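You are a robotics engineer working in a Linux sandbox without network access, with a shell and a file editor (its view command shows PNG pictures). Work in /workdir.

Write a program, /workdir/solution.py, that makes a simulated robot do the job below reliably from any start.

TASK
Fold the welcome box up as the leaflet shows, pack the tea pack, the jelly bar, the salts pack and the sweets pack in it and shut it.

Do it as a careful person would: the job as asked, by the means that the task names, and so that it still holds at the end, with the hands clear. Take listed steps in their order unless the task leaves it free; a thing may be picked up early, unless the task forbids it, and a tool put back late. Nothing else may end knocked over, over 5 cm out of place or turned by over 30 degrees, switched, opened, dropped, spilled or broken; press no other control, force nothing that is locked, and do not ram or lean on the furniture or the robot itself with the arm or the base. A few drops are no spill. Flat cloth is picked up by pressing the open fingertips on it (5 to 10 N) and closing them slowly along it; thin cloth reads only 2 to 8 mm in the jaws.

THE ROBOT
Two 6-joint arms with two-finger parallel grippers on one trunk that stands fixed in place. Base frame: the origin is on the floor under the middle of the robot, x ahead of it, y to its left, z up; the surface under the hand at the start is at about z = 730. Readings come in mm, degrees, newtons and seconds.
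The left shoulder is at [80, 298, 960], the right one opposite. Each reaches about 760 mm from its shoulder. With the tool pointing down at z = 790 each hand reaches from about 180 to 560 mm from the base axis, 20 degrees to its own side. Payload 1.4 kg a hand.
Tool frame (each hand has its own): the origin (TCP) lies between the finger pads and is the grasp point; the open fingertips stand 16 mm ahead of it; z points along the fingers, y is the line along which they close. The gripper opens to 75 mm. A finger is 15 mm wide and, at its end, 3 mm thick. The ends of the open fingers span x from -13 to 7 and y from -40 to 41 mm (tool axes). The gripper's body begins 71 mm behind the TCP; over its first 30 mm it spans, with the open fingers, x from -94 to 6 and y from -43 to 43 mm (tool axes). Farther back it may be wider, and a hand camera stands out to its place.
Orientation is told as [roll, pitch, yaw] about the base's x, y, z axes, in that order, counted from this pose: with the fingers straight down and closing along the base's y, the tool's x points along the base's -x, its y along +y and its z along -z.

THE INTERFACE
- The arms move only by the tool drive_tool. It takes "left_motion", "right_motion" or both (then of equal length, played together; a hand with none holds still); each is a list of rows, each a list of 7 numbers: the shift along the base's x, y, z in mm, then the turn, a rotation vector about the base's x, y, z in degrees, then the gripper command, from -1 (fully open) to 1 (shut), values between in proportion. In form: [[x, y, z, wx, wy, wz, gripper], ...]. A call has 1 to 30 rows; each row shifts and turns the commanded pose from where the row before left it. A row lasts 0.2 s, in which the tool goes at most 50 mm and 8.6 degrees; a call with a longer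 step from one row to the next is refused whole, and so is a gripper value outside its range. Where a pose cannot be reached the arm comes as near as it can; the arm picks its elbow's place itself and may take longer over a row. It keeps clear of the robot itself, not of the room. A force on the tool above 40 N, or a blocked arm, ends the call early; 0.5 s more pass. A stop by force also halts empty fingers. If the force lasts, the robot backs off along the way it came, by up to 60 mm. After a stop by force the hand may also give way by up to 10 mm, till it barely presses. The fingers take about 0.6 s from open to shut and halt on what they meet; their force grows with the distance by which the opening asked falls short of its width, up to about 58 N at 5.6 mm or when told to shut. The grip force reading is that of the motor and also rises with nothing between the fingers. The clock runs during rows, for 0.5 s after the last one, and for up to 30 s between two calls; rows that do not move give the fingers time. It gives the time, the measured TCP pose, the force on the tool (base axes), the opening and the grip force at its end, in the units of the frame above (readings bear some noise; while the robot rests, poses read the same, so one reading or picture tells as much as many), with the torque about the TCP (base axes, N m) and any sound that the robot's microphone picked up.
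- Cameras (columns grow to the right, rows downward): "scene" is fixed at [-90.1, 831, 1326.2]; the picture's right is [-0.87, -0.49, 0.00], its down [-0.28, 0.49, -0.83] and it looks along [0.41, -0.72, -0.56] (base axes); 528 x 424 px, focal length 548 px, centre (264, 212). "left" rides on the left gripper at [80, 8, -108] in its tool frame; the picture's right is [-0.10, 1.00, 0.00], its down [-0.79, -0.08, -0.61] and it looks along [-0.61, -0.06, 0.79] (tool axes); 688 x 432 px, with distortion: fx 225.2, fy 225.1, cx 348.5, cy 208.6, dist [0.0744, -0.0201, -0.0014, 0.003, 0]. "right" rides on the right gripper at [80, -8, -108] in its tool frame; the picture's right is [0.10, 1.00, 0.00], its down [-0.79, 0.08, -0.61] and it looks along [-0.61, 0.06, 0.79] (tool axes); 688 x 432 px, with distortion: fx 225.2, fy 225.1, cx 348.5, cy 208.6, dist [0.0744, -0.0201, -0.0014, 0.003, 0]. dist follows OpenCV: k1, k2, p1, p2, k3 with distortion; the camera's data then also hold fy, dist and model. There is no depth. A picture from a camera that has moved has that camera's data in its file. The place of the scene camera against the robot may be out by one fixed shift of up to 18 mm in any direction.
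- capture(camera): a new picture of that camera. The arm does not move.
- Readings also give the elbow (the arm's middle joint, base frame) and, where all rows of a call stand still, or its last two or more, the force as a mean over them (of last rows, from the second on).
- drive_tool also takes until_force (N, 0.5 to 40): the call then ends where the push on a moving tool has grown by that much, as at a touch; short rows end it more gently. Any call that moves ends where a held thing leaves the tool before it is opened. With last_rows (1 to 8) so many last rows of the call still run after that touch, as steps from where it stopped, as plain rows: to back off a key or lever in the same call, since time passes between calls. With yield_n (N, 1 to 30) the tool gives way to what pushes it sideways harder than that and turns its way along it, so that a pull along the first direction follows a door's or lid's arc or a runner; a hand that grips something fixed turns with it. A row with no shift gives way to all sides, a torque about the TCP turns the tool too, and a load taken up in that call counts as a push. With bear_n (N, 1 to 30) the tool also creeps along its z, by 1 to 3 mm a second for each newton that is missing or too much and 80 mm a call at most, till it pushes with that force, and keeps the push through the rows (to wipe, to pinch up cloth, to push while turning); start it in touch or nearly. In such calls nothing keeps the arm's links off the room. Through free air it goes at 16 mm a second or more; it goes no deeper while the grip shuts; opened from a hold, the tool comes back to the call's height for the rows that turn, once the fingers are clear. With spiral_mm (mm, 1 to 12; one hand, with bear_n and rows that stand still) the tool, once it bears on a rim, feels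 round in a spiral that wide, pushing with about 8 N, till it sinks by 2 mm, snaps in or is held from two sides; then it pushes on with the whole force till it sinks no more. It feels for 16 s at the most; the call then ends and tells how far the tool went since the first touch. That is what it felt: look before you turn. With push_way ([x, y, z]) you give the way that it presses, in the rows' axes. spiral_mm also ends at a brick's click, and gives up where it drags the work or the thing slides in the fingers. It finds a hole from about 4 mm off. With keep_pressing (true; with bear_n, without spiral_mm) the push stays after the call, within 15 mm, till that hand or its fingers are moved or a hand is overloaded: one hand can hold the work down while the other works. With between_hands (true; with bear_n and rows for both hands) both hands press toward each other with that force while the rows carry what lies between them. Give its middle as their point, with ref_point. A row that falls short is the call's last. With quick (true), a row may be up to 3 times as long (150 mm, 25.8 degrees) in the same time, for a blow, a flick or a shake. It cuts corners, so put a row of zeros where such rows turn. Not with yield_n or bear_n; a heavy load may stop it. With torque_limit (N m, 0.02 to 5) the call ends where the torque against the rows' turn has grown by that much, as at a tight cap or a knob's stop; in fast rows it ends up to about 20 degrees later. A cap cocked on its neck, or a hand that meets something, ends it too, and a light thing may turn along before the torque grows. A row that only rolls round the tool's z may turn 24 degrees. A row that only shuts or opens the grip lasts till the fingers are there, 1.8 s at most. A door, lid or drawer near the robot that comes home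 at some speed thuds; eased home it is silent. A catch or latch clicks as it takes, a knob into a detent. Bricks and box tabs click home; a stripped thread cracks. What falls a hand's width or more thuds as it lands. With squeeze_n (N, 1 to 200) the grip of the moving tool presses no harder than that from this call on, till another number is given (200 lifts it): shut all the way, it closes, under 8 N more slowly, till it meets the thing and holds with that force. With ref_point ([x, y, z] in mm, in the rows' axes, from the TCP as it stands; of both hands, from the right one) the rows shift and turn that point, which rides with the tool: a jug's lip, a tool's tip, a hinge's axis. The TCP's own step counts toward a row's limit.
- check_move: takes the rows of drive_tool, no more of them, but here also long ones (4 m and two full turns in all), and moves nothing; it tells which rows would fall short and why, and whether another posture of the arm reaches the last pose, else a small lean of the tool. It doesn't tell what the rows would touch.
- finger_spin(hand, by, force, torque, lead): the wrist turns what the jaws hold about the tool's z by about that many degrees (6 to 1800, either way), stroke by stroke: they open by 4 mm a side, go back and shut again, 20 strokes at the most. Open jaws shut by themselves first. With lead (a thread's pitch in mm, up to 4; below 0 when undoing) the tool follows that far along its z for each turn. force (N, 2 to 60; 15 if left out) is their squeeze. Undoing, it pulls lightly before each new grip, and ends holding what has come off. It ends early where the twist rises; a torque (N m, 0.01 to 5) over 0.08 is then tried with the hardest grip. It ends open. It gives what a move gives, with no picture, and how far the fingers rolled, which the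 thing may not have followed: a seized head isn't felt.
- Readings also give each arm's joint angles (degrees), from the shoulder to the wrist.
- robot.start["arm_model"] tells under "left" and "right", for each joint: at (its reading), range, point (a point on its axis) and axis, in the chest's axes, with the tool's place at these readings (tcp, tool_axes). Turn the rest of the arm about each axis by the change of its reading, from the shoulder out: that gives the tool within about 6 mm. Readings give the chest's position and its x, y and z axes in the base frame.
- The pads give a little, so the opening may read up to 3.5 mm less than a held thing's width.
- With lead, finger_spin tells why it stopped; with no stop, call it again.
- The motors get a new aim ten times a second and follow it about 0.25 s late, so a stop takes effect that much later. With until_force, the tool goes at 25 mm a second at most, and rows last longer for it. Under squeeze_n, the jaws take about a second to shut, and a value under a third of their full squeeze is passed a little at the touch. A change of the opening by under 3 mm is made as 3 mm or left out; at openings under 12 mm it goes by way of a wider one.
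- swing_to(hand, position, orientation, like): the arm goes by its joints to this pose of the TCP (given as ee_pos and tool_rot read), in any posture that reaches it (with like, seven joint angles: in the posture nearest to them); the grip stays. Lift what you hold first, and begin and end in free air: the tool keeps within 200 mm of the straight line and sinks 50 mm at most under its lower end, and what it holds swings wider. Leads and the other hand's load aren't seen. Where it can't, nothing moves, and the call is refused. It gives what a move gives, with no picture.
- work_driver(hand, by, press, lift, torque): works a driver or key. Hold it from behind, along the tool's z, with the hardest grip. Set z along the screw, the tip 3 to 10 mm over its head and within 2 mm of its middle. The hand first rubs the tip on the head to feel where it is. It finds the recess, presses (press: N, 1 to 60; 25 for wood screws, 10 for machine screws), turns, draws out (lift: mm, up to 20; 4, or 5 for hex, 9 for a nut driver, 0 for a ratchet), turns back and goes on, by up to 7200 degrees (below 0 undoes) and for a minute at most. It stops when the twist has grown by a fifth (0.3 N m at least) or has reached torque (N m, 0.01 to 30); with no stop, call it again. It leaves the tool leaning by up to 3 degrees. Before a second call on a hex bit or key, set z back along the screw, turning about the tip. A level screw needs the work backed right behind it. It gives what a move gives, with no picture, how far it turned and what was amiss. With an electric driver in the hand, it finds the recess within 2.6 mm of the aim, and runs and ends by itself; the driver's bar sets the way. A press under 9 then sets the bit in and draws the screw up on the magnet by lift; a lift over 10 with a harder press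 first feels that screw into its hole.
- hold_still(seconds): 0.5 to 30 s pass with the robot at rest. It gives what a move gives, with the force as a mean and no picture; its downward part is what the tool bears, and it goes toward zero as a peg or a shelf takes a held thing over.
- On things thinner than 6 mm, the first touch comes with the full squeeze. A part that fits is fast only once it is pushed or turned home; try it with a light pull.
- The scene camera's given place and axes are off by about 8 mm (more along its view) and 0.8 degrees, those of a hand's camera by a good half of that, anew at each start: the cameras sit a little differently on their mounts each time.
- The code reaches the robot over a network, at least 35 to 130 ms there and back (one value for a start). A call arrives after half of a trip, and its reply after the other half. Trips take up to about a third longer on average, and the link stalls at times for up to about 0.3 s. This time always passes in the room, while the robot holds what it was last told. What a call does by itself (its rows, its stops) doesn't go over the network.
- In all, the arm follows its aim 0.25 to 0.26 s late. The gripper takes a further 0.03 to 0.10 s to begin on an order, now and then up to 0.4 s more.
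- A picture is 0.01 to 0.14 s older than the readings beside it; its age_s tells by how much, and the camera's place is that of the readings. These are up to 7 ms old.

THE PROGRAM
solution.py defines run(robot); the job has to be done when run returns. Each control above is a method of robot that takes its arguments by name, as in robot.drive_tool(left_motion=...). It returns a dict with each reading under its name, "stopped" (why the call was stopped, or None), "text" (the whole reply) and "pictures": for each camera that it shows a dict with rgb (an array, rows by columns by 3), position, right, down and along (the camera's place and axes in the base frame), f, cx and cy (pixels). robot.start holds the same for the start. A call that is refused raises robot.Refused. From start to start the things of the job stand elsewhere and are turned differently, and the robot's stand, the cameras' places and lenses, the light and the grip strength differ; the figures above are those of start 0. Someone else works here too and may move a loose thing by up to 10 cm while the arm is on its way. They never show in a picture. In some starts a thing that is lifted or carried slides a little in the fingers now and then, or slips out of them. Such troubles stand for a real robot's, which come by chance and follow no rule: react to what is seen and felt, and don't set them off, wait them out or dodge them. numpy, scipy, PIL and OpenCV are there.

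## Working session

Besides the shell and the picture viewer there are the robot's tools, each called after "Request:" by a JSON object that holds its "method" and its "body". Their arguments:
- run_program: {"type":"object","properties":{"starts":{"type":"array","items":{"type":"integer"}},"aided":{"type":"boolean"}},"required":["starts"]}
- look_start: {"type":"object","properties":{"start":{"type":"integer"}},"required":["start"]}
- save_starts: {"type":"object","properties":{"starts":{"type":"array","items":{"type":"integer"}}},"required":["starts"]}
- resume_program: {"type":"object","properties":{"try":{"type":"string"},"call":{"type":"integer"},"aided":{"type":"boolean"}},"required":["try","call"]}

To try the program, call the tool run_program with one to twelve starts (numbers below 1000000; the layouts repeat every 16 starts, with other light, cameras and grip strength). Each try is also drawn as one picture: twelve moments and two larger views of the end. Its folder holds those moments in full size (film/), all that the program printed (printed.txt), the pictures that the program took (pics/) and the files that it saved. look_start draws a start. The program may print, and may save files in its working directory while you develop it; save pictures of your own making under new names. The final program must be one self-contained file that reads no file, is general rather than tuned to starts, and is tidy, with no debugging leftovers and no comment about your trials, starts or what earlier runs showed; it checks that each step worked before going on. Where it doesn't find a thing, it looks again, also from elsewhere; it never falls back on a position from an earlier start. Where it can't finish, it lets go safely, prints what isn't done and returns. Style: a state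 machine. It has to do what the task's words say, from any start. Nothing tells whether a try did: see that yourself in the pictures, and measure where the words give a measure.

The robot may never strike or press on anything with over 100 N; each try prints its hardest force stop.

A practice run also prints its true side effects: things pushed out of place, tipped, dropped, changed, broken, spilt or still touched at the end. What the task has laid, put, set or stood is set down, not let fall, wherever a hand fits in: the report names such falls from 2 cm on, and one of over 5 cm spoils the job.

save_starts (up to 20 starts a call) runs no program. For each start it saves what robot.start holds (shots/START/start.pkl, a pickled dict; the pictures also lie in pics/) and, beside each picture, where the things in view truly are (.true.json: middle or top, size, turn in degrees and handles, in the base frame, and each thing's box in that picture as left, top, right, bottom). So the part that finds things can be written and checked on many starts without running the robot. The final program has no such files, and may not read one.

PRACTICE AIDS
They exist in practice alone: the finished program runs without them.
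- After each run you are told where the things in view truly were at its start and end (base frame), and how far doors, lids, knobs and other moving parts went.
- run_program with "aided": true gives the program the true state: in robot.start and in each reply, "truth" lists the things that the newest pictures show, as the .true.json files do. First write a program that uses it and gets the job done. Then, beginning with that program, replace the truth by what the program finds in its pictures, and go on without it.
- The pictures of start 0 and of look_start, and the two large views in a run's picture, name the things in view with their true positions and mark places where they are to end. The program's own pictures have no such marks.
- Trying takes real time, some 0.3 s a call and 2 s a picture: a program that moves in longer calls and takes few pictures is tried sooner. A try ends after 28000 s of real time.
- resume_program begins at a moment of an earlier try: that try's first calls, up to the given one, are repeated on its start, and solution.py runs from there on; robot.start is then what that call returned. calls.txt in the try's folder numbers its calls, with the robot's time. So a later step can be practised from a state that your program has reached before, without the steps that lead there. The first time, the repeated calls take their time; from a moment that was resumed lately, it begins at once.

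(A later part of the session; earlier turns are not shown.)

```bash
cd /workdir; wc -l src/*.py w/*.py w/*.sh; cat src/d_motion.py
```

```text
   120 src/a_geometry.py
   112 src/b_carton.py
   398 src/c_vision.py
   217 src/d_motion.py
    76 src/e_things.py
    87 src/f_hold.py
   119 src/g_walls.py
   139 src/h_sides.py
   135 src/i_packing.py
   111 src/j_lid.py
   338 src/k_job.py
    95 w/aid.py
   148 w/dry.py
    98 w/dry_src.py
     6 w/film.py
    16 w/lib.py
     4 w/matplotlib_free.py
    11 w/sh.py
    13 w/sheet.py
    10 w/summ.py
     7 w/v1.py
    19 w/v2.py
     6 w/v3.py
    16 w/v4.py
     7 w/v5.py
     2 w/f.sh
    12 w/go.sh
     3 w/o.sh
     3 w/s.sh
     3 w/show.sh
  2331 total


# ----------------------------------------------------------------------------- moving

MIRROR = np.diag([1.0, -1.0, 1.0])
ROW_TIME, CALL_ROWS = 0.2, 30


class Goal:
    """Where a point of the tool (its anchor) truly is to be, and the force that it is to press with there."""

    def __init__(self, point, frame, width, anchor=TIP, push=(0, 0, 0)):
        self.point, self.frame, self.width = np.array(point, float), frame, width
        self.anchor, self.push = np.array(anchor, float), np.array(push, float)

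    @property
    def tcp(self):
        return self.point - self.frame @ self.anchor

    def shifted(self, by=(0, 0, 0), width=None, push=(0, 0, 0)):
        return Goal(self.point + by, self.frame, self.width if width is None else width, self.anchor, push)


class Hands:
    """Moves the arms to goals and keeps the belief up to date."""

    def __init__(self, robot):
        self.robot = robot
        self.arms = {side: Arm(side, robot.start) for side in SIDES}
        self.belief = Belief(self.arms)
        self.balance, self.clicks = {}, 0
        self.goal = {side: self.here(side) for side in SIDES}

    def here(self, side, anchor=TIP):
        tcp, frame = self.belief.true_pose(side)
        return Goal(tcp + frame @ anchor, frame, self.arms[side].told_width, anchor)

    def at(self, side, point, frame, width, finger=0, push=(0, 0, 0), anchor=TIP):
        """A goal in the carton's frame (z from the table), given for the left hand and mirrored for the right."""
        place, flip = self.belief.place, np.eye(3) if side == LEFT else MIRROR
        axes = turn(place[3] * Z) @ flip
        return Goal(place[:3] + axes @ point - CARD / 2 * Z, axes @ frame @ flip, width,
                    flip @ (anchor + finger * width / 2 * Y), axes @ push)

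    def local(self, side, point):
        """The inverse of at, for a point."""
        place = self.belief.place
        return (point - place[:3] + CARD / 2 * Z) @ turn(place[3] * Z) * vec(1, side, 1)

    def plan(self, side, goals, margin=0):
        """The poses that the arm has to be told for these goals, and the worst miss among them."""
        arm, poses, worst = self.arms[side], [], 0.0
        joints = arm.joints
        for goal in goals:
            true, miss = arm.solve(goal.tcp, goal.frame, joints)
            joints = true - self.belief.joint_error(side, true - self.belief.joint_error(side, true))
            _, _, axes, pivots = arm.chain(true)
            told = joints + np.cross(axes, goal.point - pivots) @ goal.push / STIFFNESS
            worst = max(worst, miss + 3 * np.abs(told - np.clip(told, *(arm.limits + (margin, -margin)).T)).max())
            poses.append((*arm.chain(told)[:2], goal.width))
        return poses, worst

    def reaches(self, side, *goals):
        """Whether the arm can go through these goals with its joints off their stops and clear of the trunk."""
        poses, miss = self.plan(side, goals, margin=3)
        cameras = [goal.tcp + goal.frame @ CAMERA for goal in goals]
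        if miss > 1 or any(x < 200 and z < TABLE + 135 for x, _, z in cameras):
            return False
        rows = [[*(b[0] - a[0]), *turn_vector(b[1] @ a[1].T), -1] for a, b in pairwise([self.arms[side].told] + poses)]
        return "every row is in reach" in self.robot.check_move(**{NAME[side] + "_motion": np.array(rows).tolist()})["text"]

    def move(self, paths, speed=180.0, spin=42.0, rest=0, persist=3, **options):
        """Play paths = {side: goal or goals}; paths of equal length keep in step."""
        paths = {side: path if isinstance(path, list) else [path] for side, path in paths.items()}
        legs = {}
        for side, path in paths.items():
            poses, arm = self.plan(side, path)[0], self.arms[side]
            legs[side] = [(b[0] - a[0], turn_vector(b[1] @ a[1].T), a[2], b[2])
                          for a, b in zip([(*arm.told, arm.told_width)] + poses, poses)]
        counts = {side: [int(np.ceil(max(np.linalg.norm(leg[0]) / speed, np.linalg.norm(leg[1]) / spin,
                                         abs(leg[3] - leg[2]) / 125, 0.01) / ROW_TIME)) for leg in legs[side]]
                  for side in paths}
        if len({len(path) for path in paths.values()}) == 1:
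            counts = dict.fromkeys(paths, np.max(list(counts.values()), axis=0))
        rows = {side: [[*(shift / count), *(rotation / count), 1 - 2 * np.clip(width / OPEN, 0, 1)]
                       for (shift, rotation, first, last), count in zip(legs[side], counts[side])
                       for width in np.linspace(first, last, count + 1)[1:]] for side in paths}
        length = max(map(len, rows.values())) + rest
        for side in paths:
            rows[side] += [[0.0] * 6 + rows[side][-1][6:]] * (length - len(rows[side]))
            self.goal[side] = paths[side][-1]
        for first in range(0, length, CALL_ROWS):
            if self.drive({side: rows[side][first:first + CALL_ROWS] for side in paths}, options):
                continue
            if not (self.let_slip and persist):
                raise Interrupted(self.stop or "a pose was out of reach")
            row = first + int(re.search(r"row (\d+)", self.let_slip).group(1))
            self.press_again([side for side in SIDES if side not in paths])
            left = {side: path[min(np.searchsorted(np.cumsum(counts[side]), row), len(path) - 1):]
                    for side, path in paths.items()}
            return self.move(left, speed, spin, rest, persist - 1, **options)

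    def press_again(self, sides):
        """A stop takes the push off a hand that holds the carton down."""
        for side in sides:
            goal = self.goal[side]
            if np.linalg.norm(goal.push) > 1:
                self.move({side: goal}, speed=100)

    def drive(self, rows, options):
        """One call of drive_tool; False if it was stopped or fell short."""
        motions = {NAME[side] + "_motion": np.array(rows[side], float).tolist() for side in rows}
        reply = self.note(self.robot.drive_tool(**motions, **options))
        self.stop = reply["stopped"]
        self.let_slip = reply["stopped"] if "left the tool" in (reply["stopped"] or "") else None
        short = [side for side in rows if NAME[side] + " hand out of reach" in reply["text"]]
        for side, arm in self.arms.items():
            for row in rows.get(side, []):
                arm.told = arm.told[0] + row[:3], turn(row[3:6]) @ arm.told[1]
                arm.told_width = (1 - row[6]) * OPEN / 2
            if self.stop:
                arm.told = arm.pose
        for side in rows:
            if side in short or self.stop and not self.let_slip:
                self.regain(side)
        return not (short or self.stop)

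    def note(self, reply):
        for arm in self.arms.values():
            arm.read(reply)
        self.reply = reply
        self.clicks += str(reply.get("heard", "")).count("click")
        return reply

    def wait(self, seconds):
        self.note(self.robot.hold_still(seconds=seconds))

    def regain(self, side):
        """After a stop the commanded pose is unknown: come free, and give the arm its pose anew."""
        arm = self.arms[side]
        row = [*(-12 * arm.pose[1][:, 2]), 0, 0, 0, 1 - 2 * arm.told_width / OPEN]
        self.note(self.robot.drive_tool(**{arm.name + "_motion": np.array([row] * 2).tolist()}))
        arm.told = arm.pose
        try:
            self.note(self.robot.swing_to(hand=arm.name, position=self.reply[arm.name + "_ee_pos"],
                                          orientation=self.reply[arm.name + "_tool_rot"],
                                          like=self.reply[arm.name + "_joint angles"]))
        except self.robot.Refused:
            pass
        self.goal[side] = self.here(side)

    def miss(self, side):
        """Where the anchor of the latest goal truly is, from that goal."""
        return self.here(side, self.goal[side].anchor).point - self.goal[side].point

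    def settle(self, side, tolerance=1.5):
        """Make up for what friction in the joints has left of the way."""
        goal, extra = self.goal[side], np.zeros(3)
        for _ in range(2):
            miss = self.miss(side)
            if np.linalg.norm(miss) < tolerance:
                break
            extra -= miss
            self.move({side: goal.shifted(extra)})
            self.goal[side] = goal

    def press_on(self, side, direction, tolerance=1.5):
        """Carry on until the anchor has got to its goal along this direction (carton's frame)."""
        goal, way, extra = self.goal[side], self.at(side, Z, TOOL_DOWN, 0, push=direction).push, 0
        for _ in range(2):
            short = -self.miss(side) @ way
            if short < tolerance:
                break
            extra += short
            self.move({side: goal.shifted(extra * way, push=goal.push)}, speed=60)
            self.goal[side] = goal

    def point(self, side):
        """Where the anchor of the latest goal is in the carton's frame."""
        return self.local(side, self.here(side, self.goal[side].anchor).point)

    def picture(self, side):
        data = self.robot.capture(camera=NAME[side])["pictures"][NAME[side]]
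        picture = Picture(data, side, self.balance.get(side))
        self.belief.aim(picture)
        return picture

    def look(self, side):
        """Take a picture and learn from it where the hand and the carton are; Interrupted if it isn't there."""
        picture, belief = self.picture(side), self.belief
        before = belief.state.copy(), belief.cov.copy()
        agree, total = belief.fit(picture)
        if total > 60 and agree < 0.25 * total:
            belief.state, belief.cov = before
            if not belief.review([picture]):
                raise Interrupted("the carton isn't where it was")
        self.learn(picture)
        return picture

    def review(self, pictures, creases=(), places=None, needed=0.3):
        found = self.belief.review(pictures, creases, places, needed)
        for picture in pictures * found:
            self.learn(picture)
        return found

    def learn(self, picture):
        """The fingertips tell how the camera sits on the hand, the carton's base tells its colour cast."""
        side, belief = picture.side, self.belief
        if self.arms[side].width > 40:
            belief.fit_fingertips(picture)
            belief.aim(picture)
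        floor = np.array(list(product(range(-45, 46, 10), range(-75, 76, 10), [0])))
        floor = floor @ turn(belief.place[3] * Z).T + belief.place[:3]
        pixels = picture.project(floor[picture.shows(floor) & ~belief.behind_hands(picture, floor)])
        if side not in self.balance and len(pixels) > 30:
            gains = BROWN / np.median([sample(picture.raw[..., k], pixels) for k in range(3)], axis=1)
            self.balance[side] = gains / gains[1]
```

```bash
cd /workdir; cat src/a_geometry.py src/b_carton.py; cat w/dry.py w/go.sh w/s.sh
```

```text
import re
from collections import Counter
from enum import Enum
from itertools import pairwise, product

import cv2
import numpy as np
from scipy import ndimage
from scipy.optimize import least_squares
from scipy.spatial.distance import cdist
from scipy.spatial.transform import Rotation

LEFT, RIGHT = 1, -1
SIDES = (LEFT, RIGHT)
FRONT, BACK = -1, 1
NAME = {LEFT: "left", RIGHT: "right"}
X, Y, Z = np.eye(3)
TABLE = 730.0
TOOL_DOWN = np.diag([-1.0, 1.0, -1.0])


class Trouble(Exception):
    """The job can't be finished."""


class Interrupted(Exception):
    """A step went wrong and has to be begun anew."""


# ----------------------------------------------------------------------------- geometry

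def vec(*values):
    return np.array(values, float)


def sind(angle):
    return np.sin(np.radians(angle))


def cosd(angle):
    return np.cos(np.radians(angle))


def wrap(angle, period=360.0):
    return (angle + period / 2) % period - period / 2


def turn(vector):
    """Rotation matrix of a rotation vector in degrees."""
    return cv2.Rodrigues(np.radians(np.asarray(vector, float)))[0]


def turn_vector(matrix):
    return Rotation.from_matrix(matrix).as_rotvec(degrees=True)


def attitude(yaw=0.0, pitch=0.0, ahead=0.0, out=0.0):
    """Axes of the left tool: pitched toward its camera, turned by yaw, then leaning to +x and +y."""
    return turn((-out, ahead, 0)) @ turn(yaw * Z) @ turn(-pitch * Y) @ TOOL_DOWN


# ----------------------------------------------------------------------------- arm

JOINTS = [0, 1, 3, 4, 5, 6]
OPEN = 75.0
TIP, MID, HEEL = vec(6.5, 0, 14.5), vec(-1, 0, 14.5), vec(-8.5, 0, 14.5)    # across the end of a finger
PAD, SEEN_TIP, CAMERA = vec(-1, 0, 11), vec(7, 0, 12.5), vec(80, 0, -108)
STIFFNESS = np.radians(vec(80, 80, 80, 10, 10, 10)) * 1000


class Arm:
    """Kinematics of one arm, its latest readings and what it was last told."""

    def __init__(self, side, start):
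        self.side, self.name = side, NAME[side]
        model, chest = start["arm_model"][self.name], np.array(start["chest position"])
        self.zero = np.array(model["at"])[JOINTS]
        self.limits = np.array(model["range"])[JOINTS]
        self.points = np.array(model["point"])[JOINTS] + chest
        axes = np.array(model["axis"])[JOINTS]
        self.axes = axes / np.linalg.norm(axes, axis=1)[:, None]
        self.home = np.array(model["tcp"]) + chest
        self.home_axes = Rotation.from_matrix(np.array(model["tool_axes"]).T).as_matrix()
        self.read(start)
        self.told, self.told_width = self.pose, self.width

    def read(self, reply):
        self.joints = np.array(reply[self.name + "_joint angles"])[JOINTS]
        angles = Rotation.from_euler("xyz", reply[self.name + "_tool_rot"], degrees=True)
        self.pose = np.array(reply[self.name + "_ee_pos"]), angles.as_matrix() @ TOOL_DOWN
        self.force = np.array(reply[self.name + "_contact_force"])
        self.width = reply[self.name + "_gripper_width"]

    def chain(self, joints):
        """TCP, tool axes, and the axis and a point of each joint."""
        frame, shift, axes, points = np.eye(3), np.zeros(3), [], []
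        for axis, point, angle in zip(self.axes, self.points, joints - self.zero):
            axes.append(frame @ axis)
            points.append(frame @ point + shift)
            frame = frame @ turn(axis * angle)
            shift = points[-1] - frame @ point
        return frame @ self.home + shift, frame @ self.home_axes, np.array(axes), np.array(points)

    def solve(self, tcp, frame, joints):
        """Joint angles for a pose, from a nearby guess, and how far they miss it."""
        weight = vec(1, 1, 1, 3, 3, 3)
        for _ in range(40):
            at, at_frame, axes, points = self.chain(joints)
            miss = np.r_[tcp - at, turn_vector(frame @ at_frame.T)] * weight
            if np.abs(miss).max() < 0.1:
                break
            jac = np.vstack([np.radians(np.cross(axes, at - points)).T, axes.T]) * weight[:, None]
            step = np.linalg.solve(jac.T @ jac + 0.05 * np.eye(6), jac.T @ miss)
            joints = np.clip(joints + step * min(1, 20 / np.abs(step).max()), *self.limits.T)
        return joints, np.linalg.norm(miss)

    def sag_levers(self, joints):
        """Level distance (in units of 100 mm) of the hand's weight from each joint's axis."""
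        tcp, frame, axes, points = self.chain(joints)
        return np.sum(np.cross(tcp + frame @ vec(-35, 0, -110) - points, -Z) * axes, axis=1) / 100


# ----------------------------------------------------------------------------- the carton

CARD = 1.6
BASE_X, BASE_Y, WALL = 56.0, 93.0, 57.0


def both_halves(half):
    return half + [(x, -y) for x, y in reversed(half)]


def die_line():
    """name: (parent, point on its crease, direction away from the crease, outline), all as lying flat.

    The carton's frame lies in the middle of its base, x toward the lid and y to the left.
    """
    panels = {
        "base": (None, None, None, both_halves([(-56, 93), (56, 93)])),
        "front": ("base", (-56, 0), -X, both_halves([(-112.7, 11), (-112.7, 90.5), (-56, 90.5)])),
        "back": ("base", (56, 0), X, both_halves([(56, 90.5), (113, 90.5)])),
        "lid": ("back", (113, 0), X, both_halves([(113, 85), (222.6, 85)])),
        "tuck": ("lid", (222.6, 0), X, both_halves([(222.6, 80.3), (255, 80.3), (265, 77.6), (272.6, 70), (275.3, 60)])),
    }
    ear = [(58, 90.5), (61, 140.5), (95.7, 140.5), (109.7, 116), (111.7, 90.5)]
    for side in SIDES:
        for name, parent, crease, outline in (
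            ("front ear", "front", 90.5, [(-x, y) for x, y in ear]),
            ("back ear", "back", 90.5, ear),
            ("wing", "lid", 85, [(116, 85), (117, 92), (121, 100), (128, 109), (140, 119.5), (161, 132.8),
                                 (202.3, 132.8), (219, 85)]),
            ("outer", "base", 93, [(-56, 93), (-56, 150), (56, 150), (56, 93)]),
            ("top", ("outer", side), 150, [(-53, 150), (-53, 155), (53, 155), (53, 150)]),
            ("inner", ("top", side), 155, [(-53, 155), (-50, 209), (-18, 209), (18, 209), (50, 209), (53, 155)]),
        ):
            panels[name, side] = (parent, (0, side * crease), side * Y, [(x, side * y) for x, y in outline])
    return panels


PANELS = die_line()
CREASES = [name for name in PANELS if name != "base"]
OUTLINES = [np.array([(*corner, 0) for corner in panel[3]], float) for panel in PANELS.values()]
OUTLINE_SPANS = list(pairwise(np.cumsum([0] + [len(outline) for outline in OUTLINES])))


def lineage(name):
    return [] if name == "base" else lineage(PANELS[name][0]) + [name]


def fold(place, angles):
    """Frame (axes, origin) of each panel, for a carton at place = (x, y, z, yaw)."""
    frames = {"base": (turn(place[3] * Z), place[:3])}
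    for name, angle in zip(CREASES, angles):
        parent, point, away, _ = PANELS[name]
        axes, origin = frames[parent]
        point, bend = vec(*point, 0), turn(vec(away[1], -away[0], 0) * angle)
        frames[name] = axes @ bend, origin + axes @ (point - bend @ point)
    return frames


def crease_line(frames, name):
    _, point, away, _ = PANELS[name]
    axes, origin = frames[name]
    return axes @ np.cross(away, Z), origin + axes @ vec(*point, 0)


def edge_samples(step=4.0):
    """Points along all edges: their panel, place, outward direction, and whether the edge is a cut one."""
    rows = []
    for index, (name, (_, _, _, outline)) in enumerate(PANELS.items()):
        corners = np.array(outline, float)
        for a, b in zip(corners, np.roll(corners, -1, axis=0)):
            length = np.linalg.norm(b - a)
            along = (b - a) / length
            normal = vec(along[1], -along[0])
            normal *= np.sign(normal @ (a - corners.mean(axis=0)))
            for distance in np.arange(2.5, length - 2.4, step):
                point = a + along * distance
                if name == "front" and point[0] < -100 and abs(point[1]) < 13:
                    continue
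                if name[0] == "inner" and abs(point[1]) > 208 and 16 < abs(point[0]) < 41:
                    continue
                rows.append((index, *point, *normal, 0))
    for x in (-37, -33, -29, -25, -21, 21, 25, 29, 33, 37):
        for side in SIDES:
            rows += [(0, x, side * 85, 0, side, 1), (0, x, side * 89.5, 0, -side, 1)]
    rows = np.array(rows)
    flat = np.zeros(len(rows))
    return rows[:, 0].astype(int), np.c_[rows[:, 1:3], flat], np.c_[rows[:, 3:5], flat], rows[:, 5] > 0


EDGE_PANEL, EDGE_POINT, EDGE_NORMAL, EDGE_SLOT = edge_samples()
MOVED_BY = np.array([[crease in lineage(name) for crease in CREASES] for name in PANELS])


def first_hit(frames, eye, points, skip=None):
    """How far along the rays from eye to points the nearest panel lies (1 = at the point, inf = none)."""
    nearest = np.full(len(points), np.inf)
    for index, (name, (_, _, _, outline)) in enumerate(PANELS.items()):
        axes, origin = frames[name]
        start, rays = (eye - origin) @ axes, (points - eye) @ axes
        share = -start[2] / np.where(np.abs(rays[:, 2]) < 1e-9, 1e-9, rays[:, 2])
        spots = start[:2] + rays[:, :2] * share[:, None]
        corners = np.array(outline, float)
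        sides = np.roll(corners, -1, axis=0) - corners
        offsets = spots[:, None] - corners
        sense = sides[:, 0] * offsets[..., 1] - sides[:, 1] * offsets[..., 0]
        inside = ((sense >= 0).all(axis=1) | (sense <= 0).all(axis=1)) & (share > 0)
        if skip is not None:
            inside &= skip != index
        nearest = np.where(inside, np.minimum(nearest, share), nearest)
    return nearest
"""offline stand-in: kinematics, flat rendering, clearance"""
import sys; sys.path.insert(0,'/workdir/w')
import aid,json
from aid import *
from scipy.spatial import ConvexHull
from matplotlib_free import inside
def parts(w):
    P={}
    for s in(1,-1):
        P[f'tip{s}']=[(x,s*(w/2+t),z) for xs,T,z in(((6.5,-8.5),3,14.5),((6.5,-18),7,-.5)) for x in xs for t in(0,T)]
        P[f'fin{s}']=[(x,s*(w/2+t),z) for xs,T,z in(((6.5,-18),7,-.5),((6.5,-55),22,-60),((6.5,-55),22,-71)) for x in xs for t in(0,T)]
        P[f'web{s}']=[(x,s*(w/2+t),z) for x,z in((-38,-30),(-94,-66),(-94,-71),(-38,-71)) for t in(0,8)]
    P['stalk']=[(x+a,b,z+a) for x,z in((-14,-140),(75,-125)) for a in(-5,5) for b in(-6,6)]+[(-14,0,-130)]
    P['body']=[(x,y,z) for x in(6,-94) for y in(-43,43) for z in(-71,-101)]
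    P['cam']=[(80+x,y,-108+z) for x in(-15,15) for y in(-24,24) for z in(-15,15)]
    P['wrist']=[(-44+32*cosd(a),32*sind(a),z) for a in range(0,360,45) for z in(-101,-210)]
    return {k:np.array(v,float) for k,v in P.items()}
GRID={}
for n,(_,_,_,o) in PANELS.items():
    o=np.array(o,float); g=np.mgrid[o[:,0].min():o[:,0].max():4,o[:,1].min():o[:,1].max():4].reshape(2,-1).T
    e=np.vstack([np.linspace(a,b,int(np.linalg.norm(b-a)/2)+2) for a,b in zip(o,np.roll(o,-1,0))])
    g=np.vstack([g[inside(o,g)],e]); GRID[n]=np.c_[g,np.zeros(len(g))]
_eq={}
def eqs(w):
    w=round(w)
    if w not in _eq: _eq[w]={k:(ConvexHull(v).equations,v) for k,v in parts(w).items()}
    return _eq[w]
IGN=set(); TOL=[2]; QUIET=[0]; WORST=[]
def clash(H,tcp,fr,w):
    out={}; F=H.F
    for k,(E,v) in eqs(w).items():
        z=(tcp+v@fr.T)[:,2].min()-730
        if z<(-2 if k[:3]=="tip" else TOL[0]+4): out[k[:3]+'/table']=z
        for n,g in GRID.items():
            if n in IGN and k[:3] in('tip','fin','web'): continue
            if k[:3]=='tip' and abs(F[n][0][2,2])>.99 and (g[0]@F[n][0].T+F[n][1])[2]<736: continue
            p=(g@F[n][0].T+F[n][1]-tcp)@fr
            p=p[(np.abs(p-v.mean(0))<np.ptp(v,axis=0)/2+8).all(1)]
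            if len(p):
                d=(p@E[:,:3].T+E[:,3]).max(1).min()
                if d<TOL[0]: kk=k[:3]+'/'+(cname(n) if n!='base' else 'base'); out[kk]=min(d,out.get(kk,99))
    return out
def axis(tcp,fr): return tcp+np.array([(-44,0,z) for z in(-85,-130,-170,-210)])@fr.T
def segs(H,s,j,g):
    a=H.arms[s]; _,_,ax,pv=a.chain(j); j=j+np.cross(ax,g.point-pv)@g.push/STIFFNESS
    tcp,fr,ax,pv=a.chain(j); wc=pv[5]+ax[5]*((pv[4]-pv[5])@ax[5]); d=ax[4]*np.sign(ax[4]@(wc-pv[2])); L=lambda a,b: np.linspace(a,b,8)
    return dict(motor=L(wc,wc+60*d),axis=L(wc,tcp+fr@vec(-44,0,-86)),body=L(tcp+fr@vec(-94,0,-86),tcp+fr@vec(6,0,-86)),fore=L(pv[2],pv[3]),cam=L(tcp+fr@vec(0,0,-130),tcp+fr@vec(80,0,-108)))

class Fake:
    class Refused(Exception): pass
    def __init__(s,k):
        s.start=pickle.load(open(f'/workdir/shots/{k}/start.pkl','rb')); s.arms={h:Arm(h,s.start) for h in SIDES}
        T={t['name']:t for c in('left','right','scene') for t in (lambda T:T if isinstance(T,list) else T['things'])(json.load(open(f'/workdir/shots/{k}/pics/000_{c}.true.json')))}
        t=T['welcome box']; s.place=vec(*t['centre'][:2],730.8,wrap(t['yaw']+90)); s.ang=np.zeros(len(CREASES)); s.t=0; s.job=None; s.follow=False
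        s.packs=all_packs(); s.held={}; s.cmd={h:s.arms[h].pose for h in SIDES}; s.w={h:75. for h in SIDES}; s.cam={}
        for p in s.packs: p.place=vec(*T[p.name]['centre'][:2],T[p.name]['yaw'])
        for h in SIDES:
            P=Picture(s.start['pictures'][NAME[h]],h); tcp,fr=s.arms[h].pose; s.cam[h]=(fr.T@(P.eye-tcp),fr.T@P.axes)
    def reply(s,**k):
        r=dict(stopped=None,text='',time_s=s.t,**k)
        for h,a in s.arms.items():
            tcp,fr=a.chain(a.joints)[:2]; n=NAME[h]; j=np.zeros(7); j[JOINTS]=a.joints
            r.update({n+'_joint angles':j,n+'_ee_pos':tcp,n+'_tool_rot':Rotation.from_matrix(fr@TOOL_DOWN.T).as_euler('xyz',degrees=True),n+'_contact_force':(0,0,0),n+'_gripper_width':s.w[h]})
        return r
    def drive_tool(s,**k):
        for h in SIDES:
            a=s.arms[h]
            for row in k.get(NAME[h]+'_motion',[]):
                assert np.linalg.norm(row[:3])<=50 and np.linalg.norm(row[3:6])<=8.6 and abs(row[6])<=1,row
                s.cmd[h]=s.cmd[h][0]+row[:3],turn(row[3:6])@s.cmd[h][1]; a.joints=a.solve(*s.cmd[h],a.joints)[0]; w=(1-row[6])*37.5; tcp,fr=s.cmd[h]; y=np.degrees(np.arctan2(-fr[0,1],fr[1,1]))
                for p in s.packs:
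                    if h not in s.held and w<25<s.w[h] and tcp[2]<750 and np.linalg.norm(tcp[:2]-p.place[:2])<22: s.held[h]=(p,p.size[int(abs(wrap(y-p.place[2],180))<45)],y-p.place[2])
                if h in s.held:
                    p,sp,tw=s.held[h]; p.place=vec(*(tcp+fr@PAD)[:2],y-tw)
                    if w>sp: del s.held[h]
                    w=max(w,sp)
                s.w[h]=w
        s.t+=.5+.2*len(k.get('left_motion') or k['right_motion'])
        return s.reply(**({'heard':'click, click'} if where().startswith('press_home') and k.get('squeeze_n') is None else {}))
    def hold_still(s,seconds): s.t+=seconds; return s.reply()
    def check_move(s,**k): return dict(text='every row is in reach')
    def capture(s,camera):
        h=LEFT if camera=='left' else RIGHT; tcp,fr=s.arms[h].chain(s.arms[h].joints)[:2]; d=dict(s.start['pictures'][camera]); ax=fr@s.cam[h][1]
        d.update(position=tcp+fr@s.cam[h][0],right=ax[:,0],down=ax[:,1],along=ax[:,2]); P=Picture(d,h); im=np.full((432,688,3),(62,60,55),np.uint8)
        if s.follow: s.place[[0,1,3]]=s.job.belief.place[[0,1,3]]; s.ang=s.job.belief.state[ANGLES].copy(); s.follow=False
        polys=[(o@F[0].T+F[1],BROWN*(100+60*abs(F[0][:,2]@vec(.3,.2,.9)))) for o,F in zip(OUTLINES,fold(s.place,s.ang).values())]
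        polys.sort(key=lambda p:-np.linalg.norm(p[0].mean(0)-P.eye)-1000*(p[0][:,2].max()<733))
        polys+=[(p.corners(p.place,(17,))[[0,1,3,2]],c) for p,c in zip(s.packs,((150,90,125),(110,175,90),(230,210,90),(90,150,200)))]
        for o,c in polys:
            o=np.vstack([np.linspace(a,b,8) for a,b in zip(o,np.roll(o,-1,0))]); o=o[((o-P.eye)@P.axes)[:,2]>.35*np.linalg.norm(o-P.eye,axis=1)]
            if len(o)>2: cv2.fillPoly(im,[np.round(P.project(o)*8).astype(np.int32)],tuple(map(float,c)),cv2.LINE_AA,3)
        d['rgb']=im; return s.reply(pictures={camera:d})
def follow(f):
    def g(s,*a,**k): CFG['fake'].follow=True; return f(s,*a,**k)
    return g
Belief.expect0=Belief.expect
_move=Hands.move
def check(H,paths):
    msg=''; J={h:H.arms[h].joints for h in SIDES}; G=dict(H.goal); H.F=H.belief.frames; bad={}
    for i in range(max(map(len,paths.values()))):
      for s,path in paths.items():
        if i>=len(path): continue
        a,b,arm=G[s],path[i],H.arms[s]; rv=turn_vector(b.frame@a.frame.T); n=int(max(np.linalg.norm(b.tcp-a.tcp)/12,np.linalg.norm(rv)/8,abs(b.width-a.width)/20))+1
        for k in np.arange(1,n+1)/n:
            tcp,fr=a.tcp+(b.tcp-a.tcp)*k,turn(rv*k)@a.frame; J[s],m=arm.solve(tcp,fr,J[s])
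            c=clash(H,tcp,fr,a.width+(b.width-a.width)*k)
            _,_,ax,pv=arm.chain(J[s]); wc=pv[5]+ax[5]*((pv[4]-pv[5])@ax[5]); d=ax[4]*np.sign(ax[4]@(wc-pv[2])); mo=wc+np.outer([20,45,62],d)
            for pn in('lid','tuck',('wing',1),('wing',-1)):
                dd=cdist(GRID[pn]@H.F[pn][0].T+H.F[pn][1],mo).min()-36
                if dd<TOL[0]: c['motor/'+cname(pn)]=dd
            mg=np.minimum(J[s]-arm.limits[:,0],arm.limits[:,1]-J[s])
            if m>1: c['REACH%d'%mg.argmin()]=-m
            elif mg.min()<4: c['margin%d'%mg.argmin()]=mg.min()
            cam=tcp+fr@vec(80,0,-108)
            if cam[2]<860 and cam[0]<197: c['cam/trunk']=cam[0]-192
            if k==1 or len(paths)==1:
                o=paths[-s][min(i,len(paths[-s])-1)] if -s in paths else G[-s]
                A,B=segs(H,s,J[s],b),segs(H,-s,H.arms[-s].solve(o.tcp,o.frame,J[-s])[0] if -s in paths else H.arms[-s].solve(o.tcp,o.frame,J[-s])[0],o)
                for p,q in product(A,B):
                    d=cdist(A[p],B[q]).min()-(72 if 'motor' in(p,q) or 'fore' in(p,q) else 50 if 'cam' in(p,q) else 92)
                    if d<TOL[0]: c[f'ARM{p}/{q}']=d
            for kk,v in c.items():
                kk=NAME[s][0]+':'+kk
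                if v<bad.get(kk,(1e9,))[0]: bad[kk]=(v,i+k)
        G[s]=b
    w=where2(); bad={k:v for k,v in bad.items() if not re.search(EXPECT.get(w.split(':')[0],'^$'),k)}
    if bad and (w,str(sorted(bad))) not in SEEN: SEEN.add((w,str(sorted(bad)))); P0('   ',w,' '.join(f'{k}={v:.0f}@{i:.1f}' for k,(v,i) in bad.items())[:230])
def where2():
    f=sys._getframe(2)
    while f.f_code.co_filename.endswith(('d_motion.py','aid.py','dry.py')): f=f.f_back
    return f'{f.f_code.co_name}:{f.f_lineno}'
SEEN=set(); P0=print; T_='(tip|fin)-?1?/'
EXPECT=dict(pry_up=T_+'(tab|.[BF]E|.IW|.WT|.OW|BW|FW)',lift_by_ear=T_+'(tab|.[BF]E|BW|FW)',bend_over='/.[BF]E|/[BF]W|/LID|/TF|/.LW',tip_up_front='/.FE|/FW',pinch_ear=T_+'.[BF]E',fold_ear=T_+'.[BF]E',raise_side='/.(OW|WT|IW)|tip/tab',roll_side='/.(OW|WT|IW)|'+T_+'.[BF]E',press_home='/.(OW|WT|IW|BE|FE)',stand_front=T_+'(FW|tab)',stand_back='/BW|/LID|/.LW|/TF|'+T_+'.BE',release_pinch=T_+'.(OW|WT|IW|BE|FE)',clamp_side_wall=T_+'.(OW|WT|IW|BE|FE)',roll_wings=T_+'.LW',flatten_wings=T_+'.LW',shut_lid='/(TF|LID|.LW)')
def move(H,paths,*a,**o):
    if CFG.get('clash'): check(H,{s:p if isinstance(p,list) else [p] for s,p in paths.items()})
    f=CFG['fake']; f.follow|=CFG.get('seen',False); return _move(H,paths,*a,**o)
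Hands.move=move
def review(s,*a,**k):
    ok=aid.review(s,*a,**k); CFG['seen']=True; return ok
Hands.review=review
def dry(k,clash=1,until=None,show='^[^ =]',setup=None):
    os.makedirs('/tmp/dry',exist_ok=True); os.chdir('/tmp/dry'); f=Fake(k); CFG.update(fake=f,clash=clash,until=until,seen=False); f.job=Job(Spy(f)); CFG['job']=f.job
    builtins.print=lambda *a,**k: P0(*a) if re.search(show,' '.join(map(str,a))) else None
    if setup: setup(f.job,f)
    f.job.run(); builtins.print=P0; return f
if __name__=='__main__':
    TOL[0]=3
    for k in sys.argv[3:]: P0('== start',k); dry(int(k),int(sys.argv[1]),sys.argv[2])
#!/bin/bash
# go.sh UNTIL [strict] [run call]
cat > /workdir/solution.py <<EOF
import sys; sys.path.insert(0,'/workdir/w')
from aid import *
@main
def run(robot):
    CFG.update(until='$1',strict=${2:-0})
    job=$([ -n "$3" ] && echo "resume(robot,'$3',$4)" || echo "Job(robot)")
    $5
    job.run()
EOF
#!/bin/bash
# s.sh run [regex] [cols]: summary lines of each start
for f in $(ls -v /workdir/runs/$1*/out.txt); do echo "== $(basename $(dirname $f))"; grep -E "${2:-^[^ =]}" $f | cut -c1-${3:-170}; done; date +%H:%M
```

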